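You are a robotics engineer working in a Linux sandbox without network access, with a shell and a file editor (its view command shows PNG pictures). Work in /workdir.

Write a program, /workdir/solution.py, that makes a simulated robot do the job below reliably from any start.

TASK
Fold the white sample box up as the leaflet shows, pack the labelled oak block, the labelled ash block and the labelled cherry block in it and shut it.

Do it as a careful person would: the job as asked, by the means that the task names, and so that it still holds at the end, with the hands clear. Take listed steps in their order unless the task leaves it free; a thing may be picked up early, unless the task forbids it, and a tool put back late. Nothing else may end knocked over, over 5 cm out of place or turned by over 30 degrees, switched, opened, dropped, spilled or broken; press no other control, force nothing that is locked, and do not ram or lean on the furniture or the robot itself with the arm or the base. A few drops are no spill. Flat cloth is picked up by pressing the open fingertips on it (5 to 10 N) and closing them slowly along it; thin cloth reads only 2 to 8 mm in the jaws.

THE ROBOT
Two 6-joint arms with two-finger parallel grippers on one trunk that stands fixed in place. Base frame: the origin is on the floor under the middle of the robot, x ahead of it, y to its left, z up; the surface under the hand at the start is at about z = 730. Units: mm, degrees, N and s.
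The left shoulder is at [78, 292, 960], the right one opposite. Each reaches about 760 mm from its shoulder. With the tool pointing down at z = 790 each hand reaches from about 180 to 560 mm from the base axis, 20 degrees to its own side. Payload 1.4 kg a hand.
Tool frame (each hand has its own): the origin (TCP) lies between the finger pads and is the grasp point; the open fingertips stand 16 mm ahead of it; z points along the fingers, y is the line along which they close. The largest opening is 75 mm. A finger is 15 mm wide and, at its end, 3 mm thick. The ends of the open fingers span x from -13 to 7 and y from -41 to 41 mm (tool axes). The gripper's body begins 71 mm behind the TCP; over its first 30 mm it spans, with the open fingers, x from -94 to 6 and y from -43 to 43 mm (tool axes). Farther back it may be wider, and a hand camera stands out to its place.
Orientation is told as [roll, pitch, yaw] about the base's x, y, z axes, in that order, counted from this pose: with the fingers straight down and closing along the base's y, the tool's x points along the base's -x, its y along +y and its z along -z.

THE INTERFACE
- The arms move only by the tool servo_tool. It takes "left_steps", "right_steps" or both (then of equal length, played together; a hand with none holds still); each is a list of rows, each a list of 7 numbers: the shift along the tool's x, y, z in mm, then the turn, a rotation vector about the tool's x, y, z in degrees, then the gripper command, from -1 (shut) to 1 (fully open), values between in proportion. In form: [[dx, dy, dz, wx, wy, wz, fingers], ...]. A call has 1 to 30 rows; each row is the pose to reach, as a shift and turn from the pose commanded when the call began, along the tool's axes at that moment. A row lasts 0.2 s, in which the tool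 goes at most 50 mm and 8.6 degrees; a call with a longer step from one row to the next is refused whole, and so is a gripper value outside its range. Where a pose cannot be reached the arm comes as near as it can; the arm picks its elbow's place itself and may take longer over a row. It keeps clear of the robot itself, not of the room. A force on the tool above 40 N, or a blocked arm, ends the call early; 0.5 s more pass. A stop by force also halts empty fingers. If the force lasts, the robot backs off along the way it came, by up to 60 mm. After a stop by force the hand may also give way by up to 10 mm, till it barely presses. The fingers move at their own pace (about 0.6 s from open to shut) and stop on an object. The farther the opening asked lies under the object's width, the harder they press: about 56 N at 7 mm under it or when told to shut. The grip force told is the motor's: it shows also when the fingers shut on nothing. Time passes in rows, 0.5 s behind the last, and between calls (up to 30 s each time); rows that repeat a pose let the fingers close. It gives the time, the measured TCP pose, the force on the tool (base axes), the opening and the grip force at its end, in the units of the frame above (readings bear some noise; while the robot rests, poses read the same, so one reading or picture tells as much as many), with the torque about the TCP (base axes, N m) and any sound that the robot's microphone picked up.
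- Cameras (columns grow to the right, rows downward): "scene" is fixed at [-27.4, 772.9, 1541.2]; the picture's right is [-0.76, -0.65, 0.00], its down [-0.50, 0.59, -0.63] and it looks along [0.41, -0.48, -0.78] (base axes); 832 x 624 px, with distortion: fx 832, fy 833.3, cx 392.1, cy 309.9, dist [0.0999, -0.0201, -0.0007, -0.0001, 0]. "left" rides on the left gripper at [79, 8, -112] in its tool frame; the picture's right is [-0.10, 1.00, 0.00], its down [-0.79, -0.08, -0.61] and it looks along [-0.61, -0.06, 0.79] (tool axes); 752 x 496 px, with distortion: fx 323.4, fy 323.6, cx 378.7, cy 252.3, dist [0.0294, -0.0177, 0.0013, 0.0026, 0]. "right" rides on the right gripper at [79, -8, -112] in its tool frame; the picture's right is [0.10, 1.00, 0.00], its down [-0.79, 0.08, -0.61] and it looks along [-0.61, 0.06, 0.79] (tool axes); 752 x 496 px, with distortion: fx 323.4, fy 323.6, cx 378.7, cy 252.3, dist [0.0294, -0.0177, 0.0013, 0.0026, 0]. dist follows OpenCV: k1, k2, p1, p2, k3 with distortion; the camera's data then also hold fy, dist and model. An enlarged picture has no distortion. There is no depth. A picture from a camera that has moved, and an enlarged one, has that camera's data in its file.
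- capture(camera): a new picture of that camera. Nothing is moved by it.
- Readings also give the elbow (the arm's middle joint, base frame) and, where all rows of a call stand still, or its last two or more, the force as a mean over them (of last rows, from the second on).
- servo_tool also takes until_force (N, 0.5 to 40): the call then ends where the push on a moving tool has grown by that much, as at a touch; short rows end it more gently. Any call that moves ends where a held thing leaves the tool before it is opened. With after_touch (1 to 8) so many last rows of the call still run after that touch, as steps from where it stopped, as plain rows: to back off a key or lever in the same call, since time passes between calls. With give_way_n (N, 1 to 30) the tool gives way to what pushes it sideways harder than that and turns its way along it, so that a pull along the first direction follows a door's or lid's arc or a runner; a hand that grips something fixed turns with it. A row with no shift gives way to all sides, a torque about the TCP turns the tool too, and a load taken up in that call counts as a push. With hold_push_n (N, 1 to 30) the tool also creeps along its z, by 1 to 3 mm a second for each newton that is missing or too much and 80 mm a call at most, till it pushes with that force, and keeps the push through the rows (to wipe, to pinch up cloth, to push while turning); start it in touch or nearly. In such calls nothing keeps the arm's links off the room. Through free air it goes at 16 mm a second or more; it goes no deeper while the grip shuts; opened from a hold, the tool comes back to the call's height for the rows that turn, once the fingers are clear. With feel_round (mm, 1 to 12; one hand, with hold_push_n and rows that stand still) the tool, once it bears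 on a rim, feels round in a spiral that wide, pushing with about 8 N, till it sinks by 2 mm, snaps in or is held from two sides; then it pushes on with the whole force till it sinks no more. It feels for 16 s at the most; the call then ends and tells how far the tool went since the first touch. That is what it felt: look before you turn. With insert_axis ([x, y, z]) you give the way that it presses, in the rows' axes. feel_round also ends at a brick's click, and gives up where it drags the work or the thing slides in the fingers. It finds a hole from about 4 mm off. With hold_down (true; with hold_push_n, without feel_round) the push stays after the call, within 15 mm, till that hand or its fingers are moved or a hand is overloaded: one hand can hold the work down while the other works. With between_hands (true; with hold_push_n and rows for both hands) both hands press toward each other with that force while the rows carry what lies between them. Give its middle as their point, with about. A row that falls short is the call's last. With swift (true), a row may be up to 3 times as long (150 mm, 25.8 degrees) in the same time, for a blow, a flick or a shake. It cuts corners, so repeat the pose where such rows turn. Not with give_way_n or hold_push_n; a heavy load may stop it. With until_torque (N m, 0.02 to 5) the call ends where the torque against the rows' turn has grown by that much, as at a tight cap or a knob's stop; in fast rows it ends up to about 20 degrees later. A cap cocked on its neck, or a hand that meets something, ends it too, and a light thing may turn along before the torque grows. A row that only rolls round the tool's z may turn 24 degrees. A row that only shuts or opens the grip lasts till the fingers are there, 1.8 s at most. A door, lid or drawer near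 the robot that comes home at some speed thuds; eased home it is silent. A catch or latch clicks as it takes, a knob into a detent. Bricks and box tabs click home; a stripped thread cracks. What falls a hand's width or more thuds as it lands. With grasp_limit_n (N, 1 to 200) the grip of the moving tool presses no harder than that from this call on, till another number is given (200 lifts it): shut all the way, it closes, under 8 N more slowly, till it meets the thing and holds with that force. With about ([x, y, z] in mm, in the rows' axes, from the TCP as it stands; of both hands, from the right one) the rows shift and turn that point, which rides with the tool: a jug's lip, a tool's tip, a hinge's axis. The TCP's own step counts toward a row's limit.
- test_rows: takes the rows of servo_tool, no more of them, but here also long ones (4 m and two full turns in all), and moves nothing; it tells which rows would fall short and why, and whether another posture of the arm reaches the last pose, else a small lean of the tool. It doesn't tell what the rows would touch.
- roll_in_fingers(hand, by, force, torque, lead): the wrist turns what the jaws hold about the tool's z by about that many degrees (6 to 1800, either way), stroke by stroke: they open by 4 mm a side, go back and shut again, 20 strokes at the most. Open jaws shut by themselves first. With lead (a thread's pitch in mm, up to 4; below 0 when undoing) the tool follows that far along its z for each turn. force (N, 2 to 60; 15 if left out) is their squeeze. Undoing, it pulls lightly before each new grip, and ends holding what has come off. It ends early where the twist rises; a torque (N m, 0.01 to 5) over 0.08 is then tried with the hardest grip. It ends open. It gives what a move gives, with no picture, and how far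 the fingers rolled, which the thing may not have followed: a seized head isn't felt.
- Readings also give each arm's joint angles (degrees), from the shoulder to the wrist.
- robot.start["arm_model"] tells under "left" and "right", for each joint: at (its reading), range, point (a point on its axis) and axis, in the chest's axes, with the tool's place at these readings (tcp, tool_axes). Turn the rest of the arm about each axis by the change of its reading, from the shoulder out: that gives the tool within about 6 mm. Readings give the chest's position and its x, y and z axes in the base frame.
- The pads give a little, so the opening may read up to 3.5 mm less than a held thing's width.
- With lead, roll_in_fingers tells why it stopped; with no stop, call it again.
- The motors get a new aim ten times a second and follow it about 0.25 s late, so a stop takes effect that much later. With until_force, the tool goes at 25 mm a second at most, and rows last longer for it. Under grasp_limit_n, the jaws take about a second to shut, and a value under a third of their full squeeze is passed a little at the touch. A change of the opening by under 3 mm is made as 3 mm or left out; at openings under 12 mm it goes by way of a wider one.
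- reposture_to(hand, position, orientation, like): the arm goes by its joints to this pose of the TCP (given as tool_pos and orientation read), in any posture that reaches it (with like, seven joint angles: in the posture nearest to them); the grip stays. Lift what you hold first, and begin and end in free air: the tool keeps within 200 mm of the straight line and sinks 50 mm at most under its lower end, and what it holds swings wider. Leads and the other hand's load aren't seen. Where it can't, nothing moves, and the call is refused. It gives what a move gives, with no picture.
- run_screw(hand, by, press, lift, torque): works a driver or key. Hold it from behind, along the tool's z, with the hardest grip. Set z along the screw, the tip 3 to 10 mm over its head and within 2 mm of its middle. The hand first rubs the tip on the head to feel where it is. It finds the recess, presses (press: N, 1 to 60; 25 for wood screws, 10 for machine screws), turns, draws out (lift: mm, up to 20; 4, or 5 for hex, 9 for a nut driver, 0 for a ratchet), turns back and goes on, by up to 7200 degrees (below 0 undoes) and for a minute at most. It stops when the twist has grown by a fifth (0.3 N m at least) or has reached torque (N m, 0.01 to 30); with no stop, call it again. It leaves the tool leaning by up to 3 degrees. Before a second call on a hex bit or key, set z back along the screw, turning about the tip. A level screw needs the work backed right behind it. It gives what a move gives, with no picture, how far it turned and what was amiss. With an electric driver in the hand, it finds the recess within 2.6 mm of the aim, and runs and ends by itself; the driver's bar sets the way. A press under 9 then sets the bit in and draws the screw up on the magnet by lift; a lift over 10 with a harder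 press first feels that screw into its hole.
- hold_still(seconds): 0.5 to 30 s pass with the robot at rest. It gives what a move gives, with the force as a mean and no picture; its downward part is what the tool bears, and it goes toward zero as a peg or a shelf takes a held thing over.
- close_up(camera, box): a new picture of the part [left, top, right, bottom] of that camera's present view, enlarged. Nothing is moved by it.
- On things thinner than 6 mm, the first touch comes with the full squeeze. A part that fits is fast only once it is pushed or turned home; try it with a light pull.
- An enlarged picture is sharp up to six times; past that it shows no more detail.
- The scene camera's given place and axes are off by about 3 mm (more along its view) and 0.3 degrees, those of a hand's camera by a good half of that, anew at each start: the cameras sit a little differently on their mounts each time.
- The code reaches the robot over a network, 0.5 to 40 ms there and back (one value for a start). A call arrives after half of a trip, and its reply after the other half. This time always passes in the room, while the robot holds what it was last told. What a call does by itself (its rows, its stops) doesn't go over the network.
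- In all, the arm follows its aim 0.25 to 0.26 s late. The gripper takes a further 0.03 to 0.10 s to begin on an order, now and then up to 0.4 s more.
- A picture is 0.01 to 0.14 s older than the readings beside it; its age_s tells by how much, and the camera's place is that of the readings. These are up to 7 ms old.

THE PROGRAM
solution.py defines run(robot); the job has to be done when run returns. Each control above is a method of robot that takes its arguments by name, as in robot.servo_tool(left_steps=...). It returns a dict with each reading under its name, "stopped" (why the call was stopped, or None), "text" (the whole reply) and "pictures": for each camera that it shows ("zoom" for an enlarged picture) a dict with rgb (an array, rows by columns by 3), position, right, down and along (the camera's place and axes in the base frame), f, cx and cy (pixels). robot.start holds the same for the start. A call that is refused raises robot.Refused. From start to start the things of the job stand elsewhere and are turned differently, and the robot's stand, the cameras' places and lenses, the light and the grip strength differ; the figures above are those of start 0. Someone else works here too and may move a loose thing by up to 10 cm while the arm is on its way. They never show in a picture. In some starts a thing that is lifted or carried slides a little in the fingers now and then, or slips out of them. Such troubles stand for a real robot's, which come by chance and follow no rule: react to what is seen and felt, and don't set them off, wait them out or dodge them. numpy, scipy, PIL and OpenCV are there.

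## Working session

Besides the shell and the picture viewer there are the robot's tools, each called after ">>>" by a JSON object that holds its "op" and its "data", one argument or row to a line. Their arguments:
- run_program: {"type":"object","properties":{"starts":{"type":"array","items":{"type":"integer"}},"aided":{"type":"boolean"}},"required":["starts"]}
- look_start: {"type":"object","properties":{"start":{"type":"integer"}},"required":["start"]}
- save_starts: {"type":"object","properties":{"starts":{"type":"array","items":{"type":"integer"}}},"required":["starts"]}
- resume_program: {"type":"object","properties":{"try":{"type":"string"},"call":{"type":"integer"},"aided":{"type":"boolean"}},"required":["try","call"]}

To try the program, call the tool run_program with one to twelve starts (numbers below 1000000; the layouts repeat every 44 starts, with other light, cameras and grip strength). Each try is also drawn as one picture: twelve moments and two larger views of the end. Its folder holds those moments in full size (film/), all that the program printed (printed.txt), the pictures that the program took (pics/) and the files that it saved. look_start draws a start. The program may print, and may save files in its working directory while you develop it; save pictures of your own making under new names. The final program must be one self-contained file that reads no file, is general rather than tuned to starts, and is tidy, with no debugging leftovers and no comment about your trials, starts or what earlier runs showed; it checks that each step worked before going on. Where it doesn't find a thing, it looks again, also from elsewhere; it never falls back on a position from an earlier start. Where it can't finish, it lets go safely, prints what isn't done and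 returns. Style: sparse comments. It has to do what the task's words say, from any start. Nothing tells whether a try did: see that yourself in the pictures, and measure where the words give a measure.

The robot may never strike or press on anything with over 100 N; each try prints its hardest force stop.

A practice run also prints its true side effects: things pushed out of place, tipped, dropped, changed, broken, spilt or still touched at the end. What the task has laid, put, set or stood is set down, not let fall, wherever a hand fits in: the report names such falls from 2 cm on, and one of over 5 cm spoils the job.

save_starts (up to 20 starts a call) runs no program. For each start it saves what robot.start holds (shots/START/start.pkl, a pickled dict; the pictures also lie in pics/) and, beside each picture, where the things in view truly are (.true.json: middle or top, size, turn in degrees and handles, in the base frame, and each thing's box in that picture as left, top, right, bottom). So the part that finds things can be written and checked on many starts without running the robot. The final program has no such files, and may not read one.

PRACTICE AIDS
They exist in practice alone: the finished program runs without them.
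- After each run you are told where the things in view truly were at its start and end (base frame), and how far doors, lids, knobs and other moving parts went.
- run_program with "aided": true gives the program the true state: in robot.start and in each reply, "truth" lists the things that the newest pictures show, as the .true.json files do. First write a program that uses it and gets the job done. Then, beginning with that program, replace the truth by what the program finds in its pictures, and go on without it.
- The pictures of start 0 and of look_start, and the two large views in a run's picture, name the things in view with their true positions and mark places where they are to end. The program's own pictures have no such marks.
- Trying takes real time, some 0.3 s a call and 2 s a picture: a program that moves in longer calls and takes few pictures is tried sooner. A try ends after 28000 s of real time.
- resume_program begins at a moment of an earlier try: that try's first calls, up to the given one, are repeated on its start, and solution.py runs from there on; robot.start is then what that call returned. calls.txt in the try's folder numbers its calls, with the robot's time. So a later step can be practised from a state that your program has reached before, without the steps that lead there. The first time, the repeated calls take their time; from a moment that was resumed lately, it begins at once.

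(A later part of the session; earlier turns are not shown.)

```bash
cd /workdir; cat src/place.py
```

```text
# ---------------------------------------------------------------- placing and holding the box

Choice = namedtuple('Choice', 'score work holds')
HOLD_WIDTH = 30.0


class Work:
    """One way for one hand to do a job on the box. Its aims are in box axes."""
    cost = 0.0

    def __init__(self, cell, arm, *manner):
        self.cell, self.arm, self.fix, self.key = cell, arm, np.eye(4), (type(self), arm, *manner)

    def strain(self, spots):
        """What it costs to have the box held at these spots."""
        return 0.0

    def perform(self, hold=None):
        """Runs the work; with a hold, the other hand presses the box down meanwhile."""
        cell, holder = self.cell, Work(self.cell, self.cell.other(self.arm))
        if hold is None:
            self.come()
            return self.run()
        bring_both(cell, self.arm, moved(cell.box, self.outline()[0]), moved(cell.box, lifted(hold, 25)))
        glance(cell, holder.arm)
        holder.touch(hold, -hold.force[2])
        holder.go(pressing(hold, -hold.force[2]))
        self.sight()
        self.arm.brace = holder.arm, moved(cell.box, pressing(hold, -hold.force[2]))
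        self.run()
        self.arm.brace = None
        holder.step_off(hold, 30)

    def frame(self):
        return T(p=UP * self.arm.floor) @ self.cell.box @ self.fix

    def go(self, *aims, **options):
        self.arm.move(*[moved(self.frame(), aim) for aim in aims], **options)

    def row(self, aim):
        self.arm.opening = aim.opening
        return self.arm.row(moved(self.frame(), aim))

    def follow(self, *aims):
        self.arm.follow([moved(self.frame(), aim) for aim in aims], step=8)

    def come(self):
        bring(self.cell, self.arm, *[moved(self.cell.box, aim) for aim in self.outline()])
        glance(self.cell, self.arm)

    def sight(self):
        """Corrects this hand's aims by what its camera sees while the other hand has the box."""
        box = self.cell.box
        with suppress(Trouble):
            glance(self.cell, self.arm)
        self.fix, self.cell.box = inv(box) @ self.cell.box, box

    def blame(self):
        """What it costs that this way, or ways like it, have failed."""
        return sum(6 * count * np.mean([a == b for a, b in zip(key, self.key)]) ** 3
                   for key, count in self.cell.failures.items() if key[:2] == self.key[:2])

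    def stand(self, aim, press, sideways=NONE):
        self.go(lifted(aim, 8), step=15, ease=True)
        self.arm.settle()
        self.go(lifted(aim, 0), *(pressing(aim, n) for n in (2, 4, 8) if n < press), pressing(aim, press, sideways), step=3)

    def touch(self, aim, press=7.0):
        """Stands on the aim, and learns from what is felt how this arm's heights are off."""
        self.stand(aim, press)
        error = self.where(aim.at)[2] - apply(pressing(aim, press).pose, aim.at)[2]
        self.arm.floor = np.clip(self.arm.floor + np.clip(error, -6, 6), -9, 9)
        note('   touch', self.arm.hand, round(error, 1), round(self.arm.floor, 1))  #D

    def step_off(self, aim, height):
        self.go(pressing(aim, 3), lifted(aim, 4), lifted(aim, height), step=15)

    def where(self, at):
        return apply(inv(self.frame()) @ self.arm.pose(), at)


def footholds(spots, opening, leans=(-15, 0, 15, 25, 35, 42)):
    return [Aim(placed((*spot, CARD), leaning(heading, lean), sole(lean)), NONE, sole(lean), opening)
            for spot in spots for heading in range(-180, 180, 15) for lean in leans]


def capped(margin):
    return np.minimum(margin, 25) + 0.05 * margin


class Holds:
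    """The aims at which the other hand may press on the box while the work is at these points of its outline."""

    def __init__(self, aims, press, during=slice(None), card=None, lead=102.0):
        self.aims, self.press, self.during, self.card, self.lead = aims, press, during, card, lead
        self.stack = stacked([pressing(aim, 1.0) for aim in aims])
        self.spots = np.array([apply(aim.pose, aim.at) for aim in aims])

    def reachable(self, cell, box, arm):
        aims = moved(box, self.stack._replace(force=self.stack.force * self.press))
        near = np.flatnonzero(arm.kin.inverse(aims.pose)[1] > 0)
        aims = Aim(*(column[near] for column in aims))
        press = self.press * np.minimum(1, self.lead / loaded(cell, arm, aims)[2])
        margin, led, _ = loaded(cell, arm, aims._replace(force=aims.force * press[:, None] / self.press))
        cost = 5 * np.arccos(-aims.pose[:, 2, 2].clip(-1, 1)) + self.press / 30 * (self.press - press)
        good = np.flatnonzero(margin > 0)
        return near[good], margin[good], cost[good], press[good], balls(arm, aims.pose[good], aims.opening[good]), led[good]

    def best(self, reachable, work, own, ahead, card, ceiling, floor):
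        index, margin, cost, press, centres, led = reachable
        best, own, ahead = (floor, None), own[self.during], ahead[self.during]
        if not len(index):
            return best
        margin = np.minimum(margin, between(centres, own) - 8)
        cost = cost + (work.strain(self.spots[index]) if self.card is None else 0)
        for i in np.argsort(cost - capped(margin))[:60]:
            if min(ceiling, capped(margin[i]) - cost[i]) <= best[0]:
                break
            m = min(margin[i], 2 * apart(centres[i:i + 1], card)[0],
                    between(np.array([led[i], centres[i], centres[i] + 28 * UP]), np.r_[own, ahead]).min() - 4)
            if min(ceiling, capped(m) - cost[i]) > best[0]:
                best = min(ceiling, capped(m) - cost[i]), self.aims[index[i]]._replace(force=-UP * press[i])
        return best


def standing_on(spots, press):
    return Holds(footholds(spots, HOLD_WIDTH), press)


class Job:
    """The ways of doing one job, and what the other hand has to do meanwhile."""

    def __init__(self, cell, works, moving=(), sweep=(), *holds):
        self.cell, self.works, self.holds = cell, works, holds
        self.outlines = {arm: stacked([aim for work in works if work.arm is arm for aim in work.outline()])
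                         for arm in {work.arm for work in works}}
        self.still = card_points(cell.angles, [name for name in PANELS if name not in moving])
        self.swept = np.concatenate([self.still] + [card_points({**cell.angles, **angles}, moving) for angles in sweep])

    def rate_works(self, box):
        rated = []
        for arm, outline in self.outlines.items():
            works = [work for work in self.works if work.arm is arm]
            aims = moved(box, outline)
            margin, led, lead = loaded(self.cell, arm, aims)
            centres = balls(arm, aims.pose, aims.opening)
            margin = np.minimum(margin, (125 - lead) / 2).reshape(len(works), -1).min(1)
            for work, m, own, ahead in zip(works, margin, np.split(centres, len(works)), np.split(led, len(works))):
                if m > 0:
                    m = min(m, 3 * apart(own, apply(box, self.still)).min() + 10)
                rated.append((capped(m) - work.cost - work.blame(), work, own, ahead))
        return sorted(rated, key=lambda item: -item[0])

    def rate(self, box, only=None):
        best, reachable = Choice(-99.0, None, ()), {}
        for score, work, own, ahead in self.rate_works(box)[:16]:
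            if score <= best.score or only not in (None, work):
                continue
            other, chosen = self.cell.other(work.arm), []
            for holds in self.holds:
                if (holds, other) not in reachable:
                    reachable[holds, other] = holds.reachable(self.cell, box, other)
                card = apply(box, self.swept if holds.card is None else holds.card)
                score, hold = holds.best(reachable[holds, other], work, own, ahead, card, score, best.score)
                if hold is None:
                    break
                chosen.append(hold)
            else:
                best = Choice(score, work, chosen)
        return best


class Both:
    """A job that is to be done where the next one has room too."""

    def __init__(self, first, second):
        self.first, self.second = first, second

    def rate(self, box):
        choice = self.first.rate(box)
        return choice if choice.score < -10 else choice._replace(score=min(choice.score, self.second.rate(box).score))


def fits(cell, box, points):
    """By how much the box at that place clears the leaflet and the board, and stays on the table."""
    points = apply(box, points)
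    margins = [outside(apply(inv(frame), points), low, high).min() for frame, low, high in cell.obstacles.values()]
    return min(margins + [apply(box, (0, 50, 0))[0] - cell.table_edge - 50])


def better_place(cell, job, least):
    """The nearest place for the box where the job has room to spare."""
    points = card_points(cell.angles, above=-9)[:-1:3]
    here = vec(*cell.box[:2, 3], yaw_of(cell.box))
    yaws = range(-36, 37, 9) if standing(cell) else here[2:]
    grid = np.array([(x, y, yaw) for x in range(330, 520, 15) for y in range(0, 300, 25) for yaw in yaws], float)
    grid = grid[np.argsort(np.linalg.norm((grid - here) * (1, 0.6, 2.2), axis=1))]
    best, tried = (least, None), []
    for place in grid:
        box = flat_pose(*place)
        margin = fits(cell, box, points)
        if margin < 12 or any(np.abs((place - p) / (16, 26, 10)).max() < 1 and s < -25 for p, s in tried):
            continue
        if min(fits(cell, blend(cell.box, box, share), points) for share in (0.33, 0.67)) < min(6, fits(cell, cell.box, points) - 3):
            continue
        score = job.rate(box).score
        tried.append((place, score))
        score = min(score, 1.3 * margin)
        if score > best[0]:
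            best = (score, box)
        if best[1] is not None and best[0] > 21 - len(tried) / 12 or len(tried) > 200:
            break
    note('   searched', len(tried), round(best[0]), best[1] is not None and (best[1][:2, 3], round(yaw_of(best[1]))))  #D
    return best[1]


def standing(cell):
    return [name for name in ('side+', 'side-') if cell.angles[name] > 50]


def best_on_way(cell, job, goal):
    """Of the job's ways, the one with most room while the box goes to the goal."""
    scores = {}
    for share in (0, 0.5, 1):
        for score, work, *_ in job.rate_works(blend(cell.box, goal, share)):
            scores[work] = min(score, scores.get(work, 99))
    return max(scores.items(), key=lambda item: item[1])


class Wall(Work):
    """Grasps a side wall from above, and leaves it as upright as it will stay."""

    def __init__(self, cell, arm, name, along, flip, lean):
        super().__init__(cell, arm, along, flip, lean)
        self.name, self.side, self.cost = name, np.sign(PANELS[name][1][0]), abs(lean) / 8 + abs(along) / 20
        self.grasp = placed((self.side * 96.5, along, 26 if cell.locked else 19), leaning(90 * flip, lean), sole(lean))

    @classmethod
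    def ways(cls, cell, name, leans):
        return [cls(cell, arm, name, along, flip, lean)
                for arm in cell.arms.values() for along in (-35, 0, 35) for flip in (1, -1) for lean in leans]

    def aim(self, angle=90.0, opening=1.0):
        return Aim(about(vec(self.side * 96.5, 0, 1.5), (0, self.side * (90 - angle), 0)) @ self.grasp, NONE, NONE, opening)

    def astride(self, height):
        splay = 47 * cos(self.cell.angles[self.name])
        opening = abs(splay) + (28 if self.cell.locked else 36)
        return moved(T(p=(self.side * splay / 2, 0, height)), self.aim(90, opening))

    def outline(self):
        return [self.astride(55), self.astride(0)]

    def take(self):
        self.go(self.astride(36), self.astride(0), step=15, ease=True)
        self.go(self.aim(90, 14), hold=1, grasp_limit_n=200)
        self.arm.grip(0.0, grasp_limit_n=45)
        told(self, 'wall')  #D
        if self.arm.read('opening') > 8:
            raise Trouble('the jaws have not closed on the wall')

    def leave(self):
        angle = 90 if self.cell.locked else 96
        self.go(self.aim(angle), hold=1)
        self.go(self.aim(angle, 28), hold=1)
        self.go(lifted(self.aim(90, 28), 60), step=15)

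    def run(self):
        self.take()
        self.leave()


def carry(cell, goal):
    """Takes the box by a standing side and slides it to the goal, or as far toward it as a hand can."""
    jobs = [Job(cell, Wall.ways(cell, name, (-30, -15, 0, 15, 30)), family(name)) for name in standing(cell)]
    for share in (1.0, 0.6, 0.3):
        end = blend(cell.box, goal, share)
        wall, score = max((best_on_way(cell, job, end) for job in jobs), key=lambda option: option[1])
        if score > 2:
            break
    else:
        return slide(cell, goal)
    note('  carry', wall.arm.hand, wall.name, wall.key[2:], round(score), share)  #D
    park(cell, cell.other(wall.arm))
    wall.come()
    wall.take()
    cell.box = end
    wall.go(wall.aim(), step=15, turn=4, ease=True)
    wall.arm.settle()
    wall.leave()


class Slide(Work):
    """Shifts the box under two fingertips, which can't turn it."""
    PRESS = 8.0

    def __init__(self, cell, arm, hold):
        super().__init__(cell, arm)
        self.hold, self.cost = hold, 20 + 20 * hold.pose[2, 2]

    def outline(self):
        return [lifted(self.hold, 30), pressing(self.hold, self.PRESS)]


def slide(cell, goal):
    way = goal[:3, 3] - cell.box[:3, 3]
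    end, holds = T(p=1.15 * way) @ cell.box, footholds([(0, 0), (0, 40), (0, -30)], 70, (0, 15, 25, 35))
    hand, score = best_on_way(cell, Job(cell, [Slide(cell, arm, hold) for arm in cell.arms.values() for hold in holds]), end)
    note('  slide', hand.arm.hand, round(score))  #D
    if score < -3:
        raise Trouble('the box is out of reach')
    park(cell, cell.other(hand.arm))
    hand.come()
    hand.stand(hand.hold, hand.PRESS)
    cell.box = end
    hand.go(pressing(hand.hold, hand.PRESS, 2.8 * way / max(np.linalg.norm(way), 6) @ end[:3, :3]), step=12, hold=1)
    hand.step_off(hand.hold, 60)
    cell.box = T(p=-0.15 * way) @ end


def let_go(cell):
    for arm in cell.arms.values():
        arm.brace, arm.laden = None, False
    for arm in sorted(cell.arms.values(), key=lambda arm: np.linalg.norm(arm.force)):
        if apply(arm.pose(), TIP)[2] < TABLE + 60 or apart(balls(arm, arm.pose()[None], arm.opening), cell.card()) < 5:
            with suppress(Trouble):
                arm.move(Aim(arm.pose()))
            with suppress(Trouble):
                arm.grip(75.0, hold=1, grasp_limit_n=200)
            with suppress(Trouble):
                retreat(cell, arm, 70)


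def attempt(cell, action, *worked):
    """Whether the action ran through; lets go if not, and looks at what has come of it."""
    try:
        action()
        through = True
    except Trouble as trouble:
        note('TROUBLE', trouble); peek(cell)  #D
        let_go(cell)
        through = False
    check(cell, *worked)
    return through


def arrange(cell, job, least=8.0):
    """How to do the job; the box is slid elsewhere first if the arms have too little room."""
    for _ in range(5):
        choice = job.rate(cell.box)
        goal = None if choice.score >= least else better_place(cell, job, choice.score + 3)
        if goal is None:
            break
        attempt(cell, lambda: (carry if standing(cell) else slide)(cell, goal), *standing(cell))
        least -= 1.5
    else:
        choice = job.rate(cell.box)
    if choice.score < -4 - 6 * cell.failures.total():
        raise Trouble('the arms have no room at the box')
    cell.chosen = choice.work.key
    tell(cell, choice)  #D
    return choice


def perform(cell, job, worked, least=4.0):
    checkpoint(cell)  #D
    _, work, holds = arrange(cell, job, least)
    return attempt(cell, lambda: work.perform(*holds), *worked)
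```

```bash
cd /workdir; cat src/lid.py src/main.py
```

```text
# ---------------------------------------------------------------- the lid

TUCKED = {'wing+': 88.0, 'wing-': 88.0, 'tuck': 92.0, 'back ear+': 90.0, 'back ear-': 90.0}
ENTERING = 164.0  # the lid's slope at which the tuck comes to the front wall


def lid_angles(slope):
    back = min(90.0, max(0.6 * slope, slope - 13))
    return {'back': back, 'lid': slope - back}


def lid_frame(slope):
    """From axes on the lid's outer face (u, away from its hinge, inward) to box axes."""
    return panel_frames(lid_angles(slope))['lid'] @ T(p=(0, 134.7, 0))


def lid_slope(cell):
    return cell.angles['back'] + cell.angles['lid']


def front_holds(cell, slope, during=slice(None)):
    grasps = [Aim(placed((u, -83.2, 42), leaning(heading, lean), NONE), NONE, NONE, 28.0)
              for u in (-55, 0, 55) for heading in (0, 180) for lean in (-45, -30, -15, 0, 15, 30, 45)]
    return Holds(grasps, 5.0, during, card_points({**cell.angles, **lid_angles(slope)}, family('back')))


class LidWork(Work):
    """While the lid goes up, the other hand grasps the front wall, or the box would tip."""

    def perform(self, hold):
        cell = self.cell
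        self.holder, self.hold = Work(cell, cell.other(self.arm)), hold
        bring_both(cell, self.arm, moved(cell.box, self.outline()[0]), moved(cell.box, lifted(hold, 45)))
        glance(cell, self.holder.arm)
        self.holder.go(lifted(hold, 25), lifted(hold, 0), step=15, ease=True)
        self.holder.arm.grip(0.0, grasp_limit_n=40)
        self.holder.go(pressing(hold, 5)._replace(opening=0.0), hold=2)
        self.sight()
        self.run()

    def free_front(self):
        self.holder.go(lifted(self.hold, 0)._replace(opening=0.0))
        self.holder.go(lifted(self.hold, 0), hold=1)
        self.holder.go(lifted(self.hold, 32), moved(T(p=vec(0, -90, 0)), lifted(self.hold, 40)))


class Lift(LidWork):
    """Takes the lid up by a wing, which turns between the pads, till it stays ajar."""

    def __init__(self, cell, arm, side, splay):
        super().__init__(cell, arm, side, splay)
        self.side, self.splay, self.cost = side, splay, abs(20 - splay) / 5

    def grasped(self, slope, opening=0.0):
        lid = lid_frame(slope)
        wing = lid @ T(rv((0, self.side * self.splay, 0)), (self.side * 92.2, 95, 1.5))
        R = wing[:3, :3] @ rv((-0.75 * slope - 6, 0, 0)) @ leaning(-90, 0)
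        return Aim(placed(apply(wing, (0, 0, 30)), R, NONE), NONE, NONE, opening)

    def outline(self):
        start = self.grasped(max(0, lid_slope(self.cell)), 68)
        return [start._replace(pose=backed(start.pose, 45)), start, self.grasped(45), self.grasped(90)]

    def run(self):
        start = max(0, lid_slope(self.cell))
        self.arm.settle()
        self.go(self.grasped(start, 68), step=12, ease=True)
        self.arm.grip(0.0, hold=1, grasp_limit_n=30)
        self.arm.grip(0.0, hold=3, grasp_limit_n=14)
        told(self, 'wing')  #D
        if self.arm.read('opening') < 1.2:
            raise Trouble('the wing is not in the jaws')
        self.go(*map(self.grasped, np.linspace(start, 90, 19)[1:]), hold=12)
        told(self, 'up', 'scene')  #D
        loose = self.grasped(45, 40)
        self.go(*map(self.grasped, (78, 66, 55, 45)), loose, loose, loose._replace(pose=backed(loose.pose, 60)))
        self.free_front()


class Poke(Work):
    """Lays the straight sides of both fingers on the other wing, one at its crease, and folds it in."""
    WIDTH = 22.0

    def __init__(self, cell, arm, side, lean):
        super().__init__(cell, arm, side, lean)
        self.side, self.lean = side, lean

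    def beside(self, slope, off=0.0, squeeze=0.0):
        lid = lid_frame(slope)
        R = rv(lid[:3, 1] * self.side * -16) @ rv((self.lean * (slope / 150) ** 2, 0, 0)) @ leaning(90 - 90 * self.side, 0)
        at = vec(7, np.sign(R[:, 1] @ lid[:3, 2]) * self.WIDTH / 2, 16)
        tip = apply(lid, (self.side * (85.5 + off), 98, 29))
        return Aim(placed(tip, R, at), vec(-self.side * squeeze, 0, 0), at, self.WIDTH)

    def outline(self):
        return [self.beside(124, 45), self.beside(150, 25), self.beside(124, 0, 8), self.beside(150, 0, 8)]


def tuck_props():
    """Shut jaws that keep the tuck bent in, for the lid at ENTERING."""
    turns = [(90 + swing, lean) for swing in (-30, 0, 30) for lean in (40, 55)]
    turns += [(swing - 90, lean) for swing in (-30, 0, 30) for lean in (-25, -40)]
    aims = [Aim(placed(apply(lid_frame(ENTERING), (u, 158, 16)), leaning(*turn)), NONE, TIP, 0.0) for u in (15, 45) for turn in turns]
    return Holds(aims, 1.0, slice(-1, None), card_points(LATCHED, ['front', 'side+', 'side-']))


class Push(LidWork):
    """The inner fingertip pushes the lid over from behind; the outer pad is there to fold a wing in."""
    WIDTH, TILT = 74.0, 22.0

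    def __init__(self, cell, arm, side, lean):
        super().__init__(cell, arm, side, lean)
        self.side, self.lean, self.poke = side, lean, None

    def behind(self, slope, off=34.0, squeeze=0.0, push=1.3, gap=0.0):
        lid = lid_frame(slope)
        along, inward = lid[:3, 1], lid[:3, 2]
        lean = np.interp(slope, (40, 110), (-24, self.lean))
        R = rv(along * self.side * np.interp(slope, (70, 120), (0, -self.TILT))) @ rv((lean, 0, 0)) @ leaning(90, 0)
        at = vec(7, -self.side * np.sign(R[0, 1]) * self.WIDTH / 2, 16)
        corner = apply(lid, (self.side * (14 + off), 163.5, 0))
        depth = np.interp(slope, (20, 120), (40, 52))
        tip = corner + depth * (R[:, 2] if slope < 90 + lean else -along) + vec(0, gap, 0)
        return Aim(placed(tip, R, at), push * inward - vec(self.side * squeeze, 0, 0), at, self.WIDTH)

    def first_slope(self):
        return float(np.clip(lid_slope(self.cell) - 10, 18, 100))

    def outline(self):
        first = self.first_slope()
        start = self.behind(first, gap=22, push=0)
        return [lifted(start, 60), start, *(self.behind(max(first, slope)) for slope in (60, 95, 124)),
                self.behind(124, 0, 8, 0), self.behind(150, 0, 8, 0), self.behind(180, 26, push=5)]

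    def perform(self, hold, prop):
        super().perform(hold)
        self.press_home(154, prop)

    def together(self, *steps):
        """Both hands go through (slope, this hand's distance, the other's distance, squeeze) in step."""
        self.arm.send([{**self.row(self.behind(slope, own, squeeze)), **self.poke.row(self.poke.beside(slope, other, squeeze))}
                       for slope, own, other, squeeze in steps])

    def run(self):
        cell, poke, first = self.cell, self.poke, self.first_slope()
        self.go(self.behind(first, gap=22, push=0), step=12)
        self.go(*[self.behind(slope, push=min(1.3, slope / 40)) for slope in np.arange(124, first, -4.8)[::-1]], step=25)
        told(self, '124', 'scene')  #D
        self.free_front()
        cell.angles.update(lid_angles(124))
        poke.arm.opening = poke.WIDTH
        travel(cell, poke.arm, cell.box @ poke.outline()[0].pose)
        poke.arm.settle()
        poke.go(poke.beside(124, 30), step=8)
        self.together(*[(124, max(0, 34 - 5 * i), max(0, 30 - 4.4 * i), np.clip(1.3 * (i - 2), 0, 8)) for i in range(1, 13)])
        told(self, 'squeezed', 'scene')  #D
        self.together(*[(slope, 0, 0, 8) for slope in range(126, 155, 2)])
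        told(self, '154', 'scene')  #D
        self.together(*[(154, off, off, squeeze) for off, squeeze in ((0, 6), (2, 4), (5, 2), (10, 0), (16, 0), (22, 0), (26, 0))])
        told(self, 'loose', 'scene')  #D
        poke.go(moved(T(p=vec(0, -90, 30)), poke.beside(154, 45)))

    def lag(self, aim):
        return self.where(aim.at)[2] - apply(aim.pose, aim.at)[2]

    def press_home(self, start, prop):
        """The other hand guides the tuck past the front wall."""
        def propping(slope, gap):
            return moved(T(p=(0, -gap, 0)) @ lid_frame(slope) @ inv(lid_frame(ENTERING)), prop._replace(force=NONE))
        cell, guide = self.cell, Work(self.cell, self.cell.other(self.arm))
        cell.angles.update(TUCKED, **lid_angles(start))
        cell.locked.update(TUCKED)
        guide.arm.opening = prop.opening
        travel(cell, guide.arm, guide.frame() @ propping(start, 32).pose)
        guide.arm.settle()
        guide.go(propping(start, 10), propping(start, 0), step=4, hold=1)
        told(self, 'propped', 'scene')  #D
        self.arm.send([{**self.row(self.behind(slope, 26, 0, 4)), **guide.row(propping(slope, 0))}
                       for slope in np.linspace(start, max(start, 171), 14)])
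        told(self, 'entered', 'scene')  #D
        guide.go(propping(171, 30), step=10)
        for slope, push in ((174, 6), (177, 8), (180, 10), (181, 13)):
            aim = self.behind(slope, 26, 0, push)
            self.go(aim, step=3, hold=3)
            note('   lag %.1f' % self.lag(aim))  #D
            if self.lag(aim) > 11:
                break
        cell.wait(4)
        told(self, 'pressed', 'scene')  #D
        self.go(*[lifted(self.behind(slope, 26), height) for height in (4, 20, 70)], step=5)
        cell.angles.update(lid_angles(179))


class Press(Push):
    """For a lid that has stuck with its wings inside."""

    def outline(self):
        start = self.behind(min(lid_slope(self.cell), 172), 26, push=0)
        return [lifted(start, 40), self.behind(180, 26, push=8)]

    def perform(self, prop):
        start = min(lid_slope(self.cell), 172)
        self.come()
        self.stand(self.behind(start, 26, push=0), 0)
        self.press_home(start, prop)


class Shutting:
    """One hand pushes the lid over and folds the near wing in, the other folds the far wing in."""

    def __init__(self, cell):
        left, right = cell.arms.values()
        self.cell, self.pokes = cell, [Poke(cell, right, 1, lean) for lean in (30, 45, 58, 70)]
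        self.pushes = Job(cell, [Push(cell, left, -1, lean) for lean in (-36, -24, -12, 0)], family('back'), [],
                          front_holds(cell, 124, slice(5)), tuck_props())
        self.outlines = [stacked(poke.outline()) for poke in self.pokes]

    def rate(self, box):
        options = []
        pokes = [(poke, *loaded(self.cell, poke.arm, moved(box, outline))) for poke, outline in zip(self.pokes, self.outlines)]
        for score, push, _, ahead in self.pushes.rate_works(box):
            for poke, margin, led, _ in pokes:
                clear = min(margin.min(), *(between(ahead[[i - 1]], led[[i]])[0] for i in (-2, -1)))
                options.append((min(score, capped(clear)), push, poke))
        score, push, poke = max(options, key=lambda option: option[0])
        push.poke = poke
        choice = Choice(score, push, ()) if score < -10 else self.pushes.rate(box, only=push)
        return choice._replace(score=min(score, choice.score))


def blocks_in_sight(cell):
    return scout(cell, cell.arms['right'], cell.box[:3, 3] + 20 * UP, radius=90)


def shut(cell):
    left, moving = cell.arms['left'], family('back')
    cell.failures.clear()
    for _ in range(8):
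        if lid_slope(cell) < 145 and 'tuck' in cell.locked:
            cell.locked -= set(TUCKED)
            check(cell, 'wing+', 'wing-', 'tuck')
        if lid_slope(cell) < 20:
            lifting = Job(cell, [Lift(cell, left, side, splay) for side in (1, -1) for splay in (8, 16, 24)], moving,
                          [lid_angles(slope) for slope in (45, 90)], front_holds(cell, 90))
            perform(cell, lifting, ['back', 'lid'], 2.0)
        elif lid_slope(cell) < 145:
            perform(cell, Shutting(cell), ['back', 'lid'], 2.0)
        else:
            presses = [Press(cell, left, side, lean) for side in (-1, 1) for lean in (-36, -24, -12, 0)]
            perform(cell, Job(cell, presses, moving, [], tuck_props()), ['back', 'lid'], -99.0)
        if lid_slope(cell) > 177:
            cell.wait(8)
            check(cell, 'back', 'lid')
            if lid_slope(cell) > 177 and not blocks_in_sight(cell):
                return
        cell.failures[cell.chosen] += 1
    raise Trouble('the lid stays ajar')

# ---------------------------------------------------------------- the job

STEPS = [('finding the things', survey), ('folding the sides up', fold_sides), ('folding the ears in', fold_ears),
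         ('raising the front wall', raise_front), ('locking the front wall', roll_front),
         ("folding the lid's flaps", fold_lid_flaps), ('packing the blocks', pack), ('shutting the lid', shut)]


def run(robot):
    cell, steps = Cell(robot), list(STEPS)  #F
    cell, steps = begin(robot, list(STEPS))  #D
    try:
        while steps:
            stage(cell, steps)  #D
            steps[0][1](cell)
            steps.pop(0)
        print('The box is folded, packed and shut.')
    except (Trouble, robot.Refused) as trouble:
        print('Not done: %s (%s).' % (', '.join(name for name, _ in steps), trouble))
        let_go(cell)
    for arm in cell.arms.values():
        with suppress(Trouble):
            park(cell, arm)
    finish(cell)  #D
```

```bash
cd /workdir; cat src/cell.py src/model.py
```

```text
# ---------------------------------------------------------------- looking

class Cell:
    """The robot, and what is known of the things before it."""

    def __init__(self, robot):
        self.robot, self.reply, self.heard = robot, robot.start, ''
        self.box, self.angles, self.locked = flat_pose(400, 170, 0), dict.fromkeys(CREASES, 0.0), set()
        self.mount_errors = {name: np.zeros(6) for name in MOUNT}
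        self.obstacles, self.table_edge = {}, 0.0
        self.chosen, self.failures = None, Counter()
        self.arms = {hand: Arm(self, hand) for hand in ('left', 'right')}

    def other(self, arm):
        return self.arms['left' if arm.hand == 'right' else 'right']

    def card(self, names=PANELS, above=8.0):
        return apply(self.box, card_points(self.angles, names, above))

    def order(self, control, **arguments):
        self.reply = getattr(self.robot, control)(**arguments)
        self.heard += self.reply.get('heard') or ''
        return self.reply

    def wait(self, seconds=0.5):
        self.order('hold_still', seconds=seconds)

    def look(self, name):
        return View(self, name, self.robot.capture(camera=name)['pictures'][name])

    def zoom(self):
        scene = self.robot.start['pictures']['scene']
        local = apply(inv(camera_pose(scene)), self.card(above=-9)[:-1])
        pixels = local[:, :2] / local[:, 2:] * scene['f'] + (scene['cx'], scene['cy'])
        part = np.clip([pixels.min(0) - 45, pixels.max(0) + 45], 0, scene['rgb'].shape[1::-1]).astype(int)
        return View(self, 'scene', self.robot.close_up(camera='scene', box=part.ravel().tolist())['pictures']['zoom'])


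def in_sight(cameras, points):
    """For each place of a hand's camera, the share of the points that the gripper leaves in its picture."""
    local = (points - cameras[:, None, :3, 3]) @ cameras[:, :3, :3]
    x, y = np.moveaxis(local[..., :2] / np.maximum(local[..., 2:], 1), -1, 0)
    return ((np.abs(x) < 1.08) & (y > -0.73) & (y < 0.9 * np.maximum(0, np.abs(x) - 0.35) - 0.2)).mean(1)


def lookouts(arm, middle, distances, slants, count=4000):
    """Places of the arm's camera that have the middle in the upper half of the picture."""
    low, high = (-180, slants[0], -180, -28, distances[0]), (180, slants[1], 180, -20, distances[1])
    draws = np.random.default_rng(len(arm.cell.failures)).uniform(low, high, (count, 5))
    rays = Rotation.from_euler('ZYZ', draws[:, :3] + (0, 180, 0), degrees=True)
    cameras = np.tile(np.eye(4), (count, 1, 1))
    cameras[:, :3, :3] = (rays * Rotation.from_euler('X', draws[:, 3:4], degrees=True)).as_matrix()
    cameras[:, :3, 3] = middle - draws[:, 4:] * rays.apply(UP)
    return cameras


def go_look(cell, arm, points, earlier=(), distances=(270, 400), slants=(15, 50), focus=None):
    """Takes the arm's camera to where it sees these points, in a posture unlike those of earlier views."""
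    focus, other, now = points if focus is None else focus, cell.other(arm), arm.goal() @ arm.mount
    middle = (points.min(0) + points.max(0) + 2 * focus.mean(0)) / 4
    cameras = np.r_[[now], lookouts(arm, middle, distances, slants)]
    q, slack = arm.kin.inverse(cameras @ inv(arm.mount))
    rays = cameras[:, :3, 3] - middle
    distance = np.linalg.norm(rays, axis=1)
    merit = 20 * in_sight(cameras, points) + 20 * in_sight(cameras, focus) - np.abs(q - arm.q).max(1) / 25 - distance / 50
    merit += np.minimum(rays[:, 1] * (1 if arm.hand == 'left' else -1), 60) / 25
    merit[0] += 3 if distances[0] < distance[0] < distances[1] + 30 and rays[0, 2] > distance[0] * cos(slants[1] + 3) else -99
    if len(earlier):
        merit += np.minimum(cdist(q, np.array(earlier)).min(1), 80) / 4
    best = np.argsort(-merit)
    best = best[slack[best] > 6][:300]
    poses = cameras[best] @ inv(arm.mount)
    centres = balls(arm, poses, 75.0)
    margin = np.min([room(cell, arm, poses, 75.0) + 10, apart(centres, cell.card()), centres[:, TIPS, 2].min(1) - TABLE - 55,
                     between(centres, bulk(other)) - 10], 0)
    for i in best[margin > 25][:4]:
        with suppress(Trouble):
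            return travel(cell, arm, cameras[i] @ inv(arm.mount)) if i else None


def check(cell, *worked):
    """Looks at the box with all cameras, and again from elsewhere while they leave doubt."""
    box, angles, views = cell.box, dict(cell.angles), []
    shown = {name for crease in worked for name in family(crease)}
    for again in range(4):
        points = cell.card(above=-9)[:-1:6]
        for arm in cell.arms.values():
            go_look(cell, arm, points, [view.q for view in views if view.arm is arm], focus=cell.card(shown or PANELS, -9)[:-1:3])
        cell.wait()
        views = views[-3:] + [cell.look('left'), cell.look('right'), cell.zoom() if again < 2 else cell.look('scene')]
        doubts = track(cell, views, worked)
        found, share = support(cell, views)
        report(cell, views, worked, doubts)  #D
        if found < 60 or share < 0.6:
            cell.box, cell.angles = box, dict(angles)
        elif again or share > 0.7 and all(doubts[name] < 3 or name == 'inner' for name in worked):
            return
    raise Trouble('the box is not to be seen')


def glance(cell, arm):
    """Just before a hand touches the box: whether it is still there, and just where as seen from this hand."""
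    cell.wait()
    last, views = cell.box, [cell.look(arm.hand), cell.look('scene')]
    locate(cell, views)
    if np.any(np.greater(gap(last, cell.box), (7, 2.5))):
        raise Trouble('the box has moved')
    cell.box = last
    refine(cell, views[:1], (3, 2, 1.5), {name: 2.0 for name in CREASES if cell.angles[name] > 3}, shift=2.0)
    glanced(cell, views, last)  #D


def calibrate(cell):
    """Finds the flat blank, and learns from views of it how the arms' readings and the cameras' places are off."""
    views = [cell.look('scene')]
    cell.box = search(views, lambda eye: box_edges(flat_pose(400, 170, 0), cell.angles, eye), flat_pose(400, 170, 0), 220, 60, 12)[0]
    refine(cell, views, (12, 8, 5, 3, 2), {}, True)
    sights, points = [cell.look(hand) for hand in cell.arms], cell.card(above=-9)[:-1:6]
    for view in sights:
        register(cell, views, view)
    sights = [views[0], *sights]
    frame, score = find_leaflet(sights)
    cell.obstacles['leaflet'] = leaflet_block(T(p=(-25, 0, 0)) @ frame, 240) if score > 20 else leaflet_block(flat_pose(530, 0, 0), 900)
    postures = {arm: [arm.q] for arm in cell.arms.values()}
    for _ in range(7):
        for arm, earlier in postures.items():
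            go_look(cell, arm, points, earlier, (200, 330), (10, 55))
            earlier.append(arm.q)
        cell.wait()
        for hand in cell.arms:
            register(cell, views, cell.look(hand))
    for view in sights:
        view.locate()
    frame, score = find_leaflet(sights)
    if score > 20:
        cell.obstacles['leaflet'] = leaflet_block(frame)
    calibrated(cell, views, frame, score)  #D
    enough = all(sum(view.arm is arm for view in views) >= 4 for arm in postures)
    return sights + views[-6:] if enough and support(cell, [cell.look('scene')])[1] > 0.72 else None


def scout(cell, arm, spot, earlier=(), radius=130):
    """The blocks that this hand's camera sees from above the spot."""
    ring = np.arange(0, 360, 20)
    go_look(cell, arm, spot + radius * np.c_[cos(ring), sin(ring), 0 * ring], earlier, (280, 420), (0, 28 + 6 * len(earlier)))
    cell.wait()
    return blocks_in(cell, cell.look(arm.hand), spot, radius + 110)


def blocks_in(cell, view, spot, span):
    board, *corners = cell.obstacles['board']
    blocks = []
    for block in find_blocks(view, spot, span, TABLE + BOARD[2] + BLOCK[2]):
        ray = apply(block.pose, (LABEL_PLACE, 0, BLOCK[2] / 2)) - view.eye
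        drop = 0 if outside(apply(inv(board), block.pose[:3, 3]), *corners) < 0 else BOARD[2] - CARD / 2
        blocks.append(block._replace(pose=T(p=-drop * ray / ray[2]) @ block.pose))
    spotted(cell, view, blocks)  #D
    return blocks


def find_board(cell, views):
    """The board lies under the row of blocks."""
    arm, earlier = cell.arms['right'], []
    blocks = max((blocks_in(cell, view, vec(450, -180, TABLE), 320) for view in views), key=len)
    for place in [(450, -200), (300, -280), (600, -200), (450, -380), (450, -50), (450, -200)]:
        spot = np.mean([block.pose[:3, 3] for block in blocks], 0) if blocks else vec(*place, TABLE + 30)
        blocks = scout(cell, arm, spot, earlier)
        earlier.append(arm.q)
        if len(blocks) >= 3:
            break
    if not blocks:
        raise Trouble('the blocks are not to be seen')
    middle = np.median([block.pose[:3, 3] for block in blocks], 0)
    yaw = np.median([wrap(yaw_of(inv(blocks[0].pose) @ block.pose), 180) for block in blocks]) + yaw_of(blocks[0].pose)
    return flat_pose(*middle[:2], yaw), -BOARD / 2 * (1, 1, 2), vec(*BOARD[:2] / 2, BOARD[2] + BLOCK[2])


def survey(cell):
    # Till the board is found, it may lie anywhere.
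    cell.obstacles['board'] = flat_pose(0, 0, 0), vec(-2000, -2000, -99), vec(2000, 2000, 35)
    for _ in range(3):
        views = calibrate(cell)
        if views:
            break
        for arm in cell.arms.values():
            arm.offset[:] = 0
            park(cell, arm)
        cell.wait()
    else:
        raise Trouble('the blank is not to be seen')
    cell.obstacles['board'] = find_board(cell, views[:3])
    cell.table_edge = find_table_edge(cell, views)
    note('board', cell.obstacles['board'][0][:2, 3], round(yaw_of(cell.obstacles['board'][0])), 'edge', cell.table_edge)  #D
    check(cell)

# ---------------------------------------------------------------- the blank
# Box axes: u across the box, v from its front toward the lid, w up from the table.

CARD = 3.0


def mirrored(points):
    return points + [(-u, v) for u, v in points[::-1]]


def make_panels():
    """name: (parent, point on the crease, crease axis, outline, outline edges that are creases)"""
    panels = {
        'base': (None, None, None, mirrored([(96.5, -86.5), (96.5, 86.5)]), range(4)),
        'front': ('base', (0, -86.5), (-1, 0), mirrored([(97.5, -134.7), (97.5, -86.5)]), (1, 3)),
        'top': ('front', (0, -134.7), (-1, 0), mirrored([(93.2, -141.4), (93.2, -134.7)]), (1, 3)),
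        'inner': ('top', (0, -141.4), (-1, 0),
                  mirrored([(35.0, -186.0), (37.0, -189.2), (68.2, -189.2), (70.2, -186.0), (90.3, -186.0),
                            (93.0, -141.4)]), (5,)),
        'back': ('base', (0, 86.5), (1, 0), mirrored([(96.2, 86.5), (96.2, 134.7)]), (1, 3)),
        'lid': ('back', (0, 134.7), (1, 0), mirrored([(92.2, 134.7), (92.2, 297.2)]), range(4)),
        'tuck': ('lid', (0, 297.2), (1, 0), mirrored([(86.7, 297.2), (75.3, 336.3)]), (3,)),
    }
    for tag, s in (('+', 1), ('-', -1)):
        def half(points):
            return [(s * u, v) for u, v in points]
        panels['side' + tag] = ('base', (s * 96.5, 0), (0, -s),
                                half([(96.5, -83.2), (143.5, -83.2), (143.5, 83.2), (96.5, 83.2)]), (0, 2, 3))
        panels['front ear' + tag] = ('side' + tag, (0, -83.2), (-1, 0),
                                     half([(99.6, -83.2), (99.6, -142.2), (131.8, -142.2), (141.8, -122.0),
                                           (141.8, -83.2)]), (4,))
        panels['back ear' + tag] = ('side' + tag, (0, 83.2), (1, 0),
                                    half([(99.6, 83.2), (99.6, 138.3), (132.0, 138.3), (141.8, 118.3),
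                                          (141.8, 83.2)]), (4,))
        panels['wing' + tag] = ('lid', (s * 92.2, 0), (0, -s),
                                half([(92.2, 140.7), (99.5, 142.0), (107.0, 147.3), (115.3, 156.5),
                                      (123.5, 169.3), (131.7, 185.3), (131.7, 274.5), (92.2, 290.2)]), (7,))
    return panels


PANELS = make_panels()
CREASES = [name for name in PANELS if name != 'base']
SLOTS = [[(s * 34.4, -77.2), (s * 70.8, -77.2), (s * 70.8, -81.7), (s * 34.4, -81.7)] for s in (1, -1)]


def family(name):
    return [name] + [kin for child in CREASES if PANELS[child][0] == name for kin in family(child)]


def panel_frames(angles):
    """For each panel, the motion that takes its place in the flat blank to its folded place."""
    frames = {'base': np.eye(4)}
    for name in CREASES:
        parent, point, axis = PANELS[name][:3]
        p = np.array([*point, CARD / 2])
        R = rv(np.array([*axis, 0.0]) * angles.get(name, 0.0))
        frames[name] = frames[parent] @ T(R, p - R @ p)
    return frames


def face_samples(spacing=12.0):
    samples = {}
    for name, panel in PANELS.items():
        outline = np.array(panel[3], np.float32)
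        low, high = outline.min(0), outline.max(0)
        u, v = (np.linspace(a, b, int((b - a) / spacing) + 2) for a, b in zip(low, high))
        samples[name] = np.array([(x, y, CARD / 2) for x in u for y in v
                                  if cv2.pointPolygonTest(outline, (float(x), float(y)), True) > -2])
    return samples


FACE_POINTS = face_samples()


def card_points(angles, names=PANELS, above=8.0):
    """Points of the panels that stand up from the table, in box axes."""
    frames = panel_frames(angles)
    points = np.concatenate([apply(frames[name], FACE_POINTS[name]) for name in names])
    return np.r_[points[points[:, 2] > above], [(0, 0, -500)]]
```

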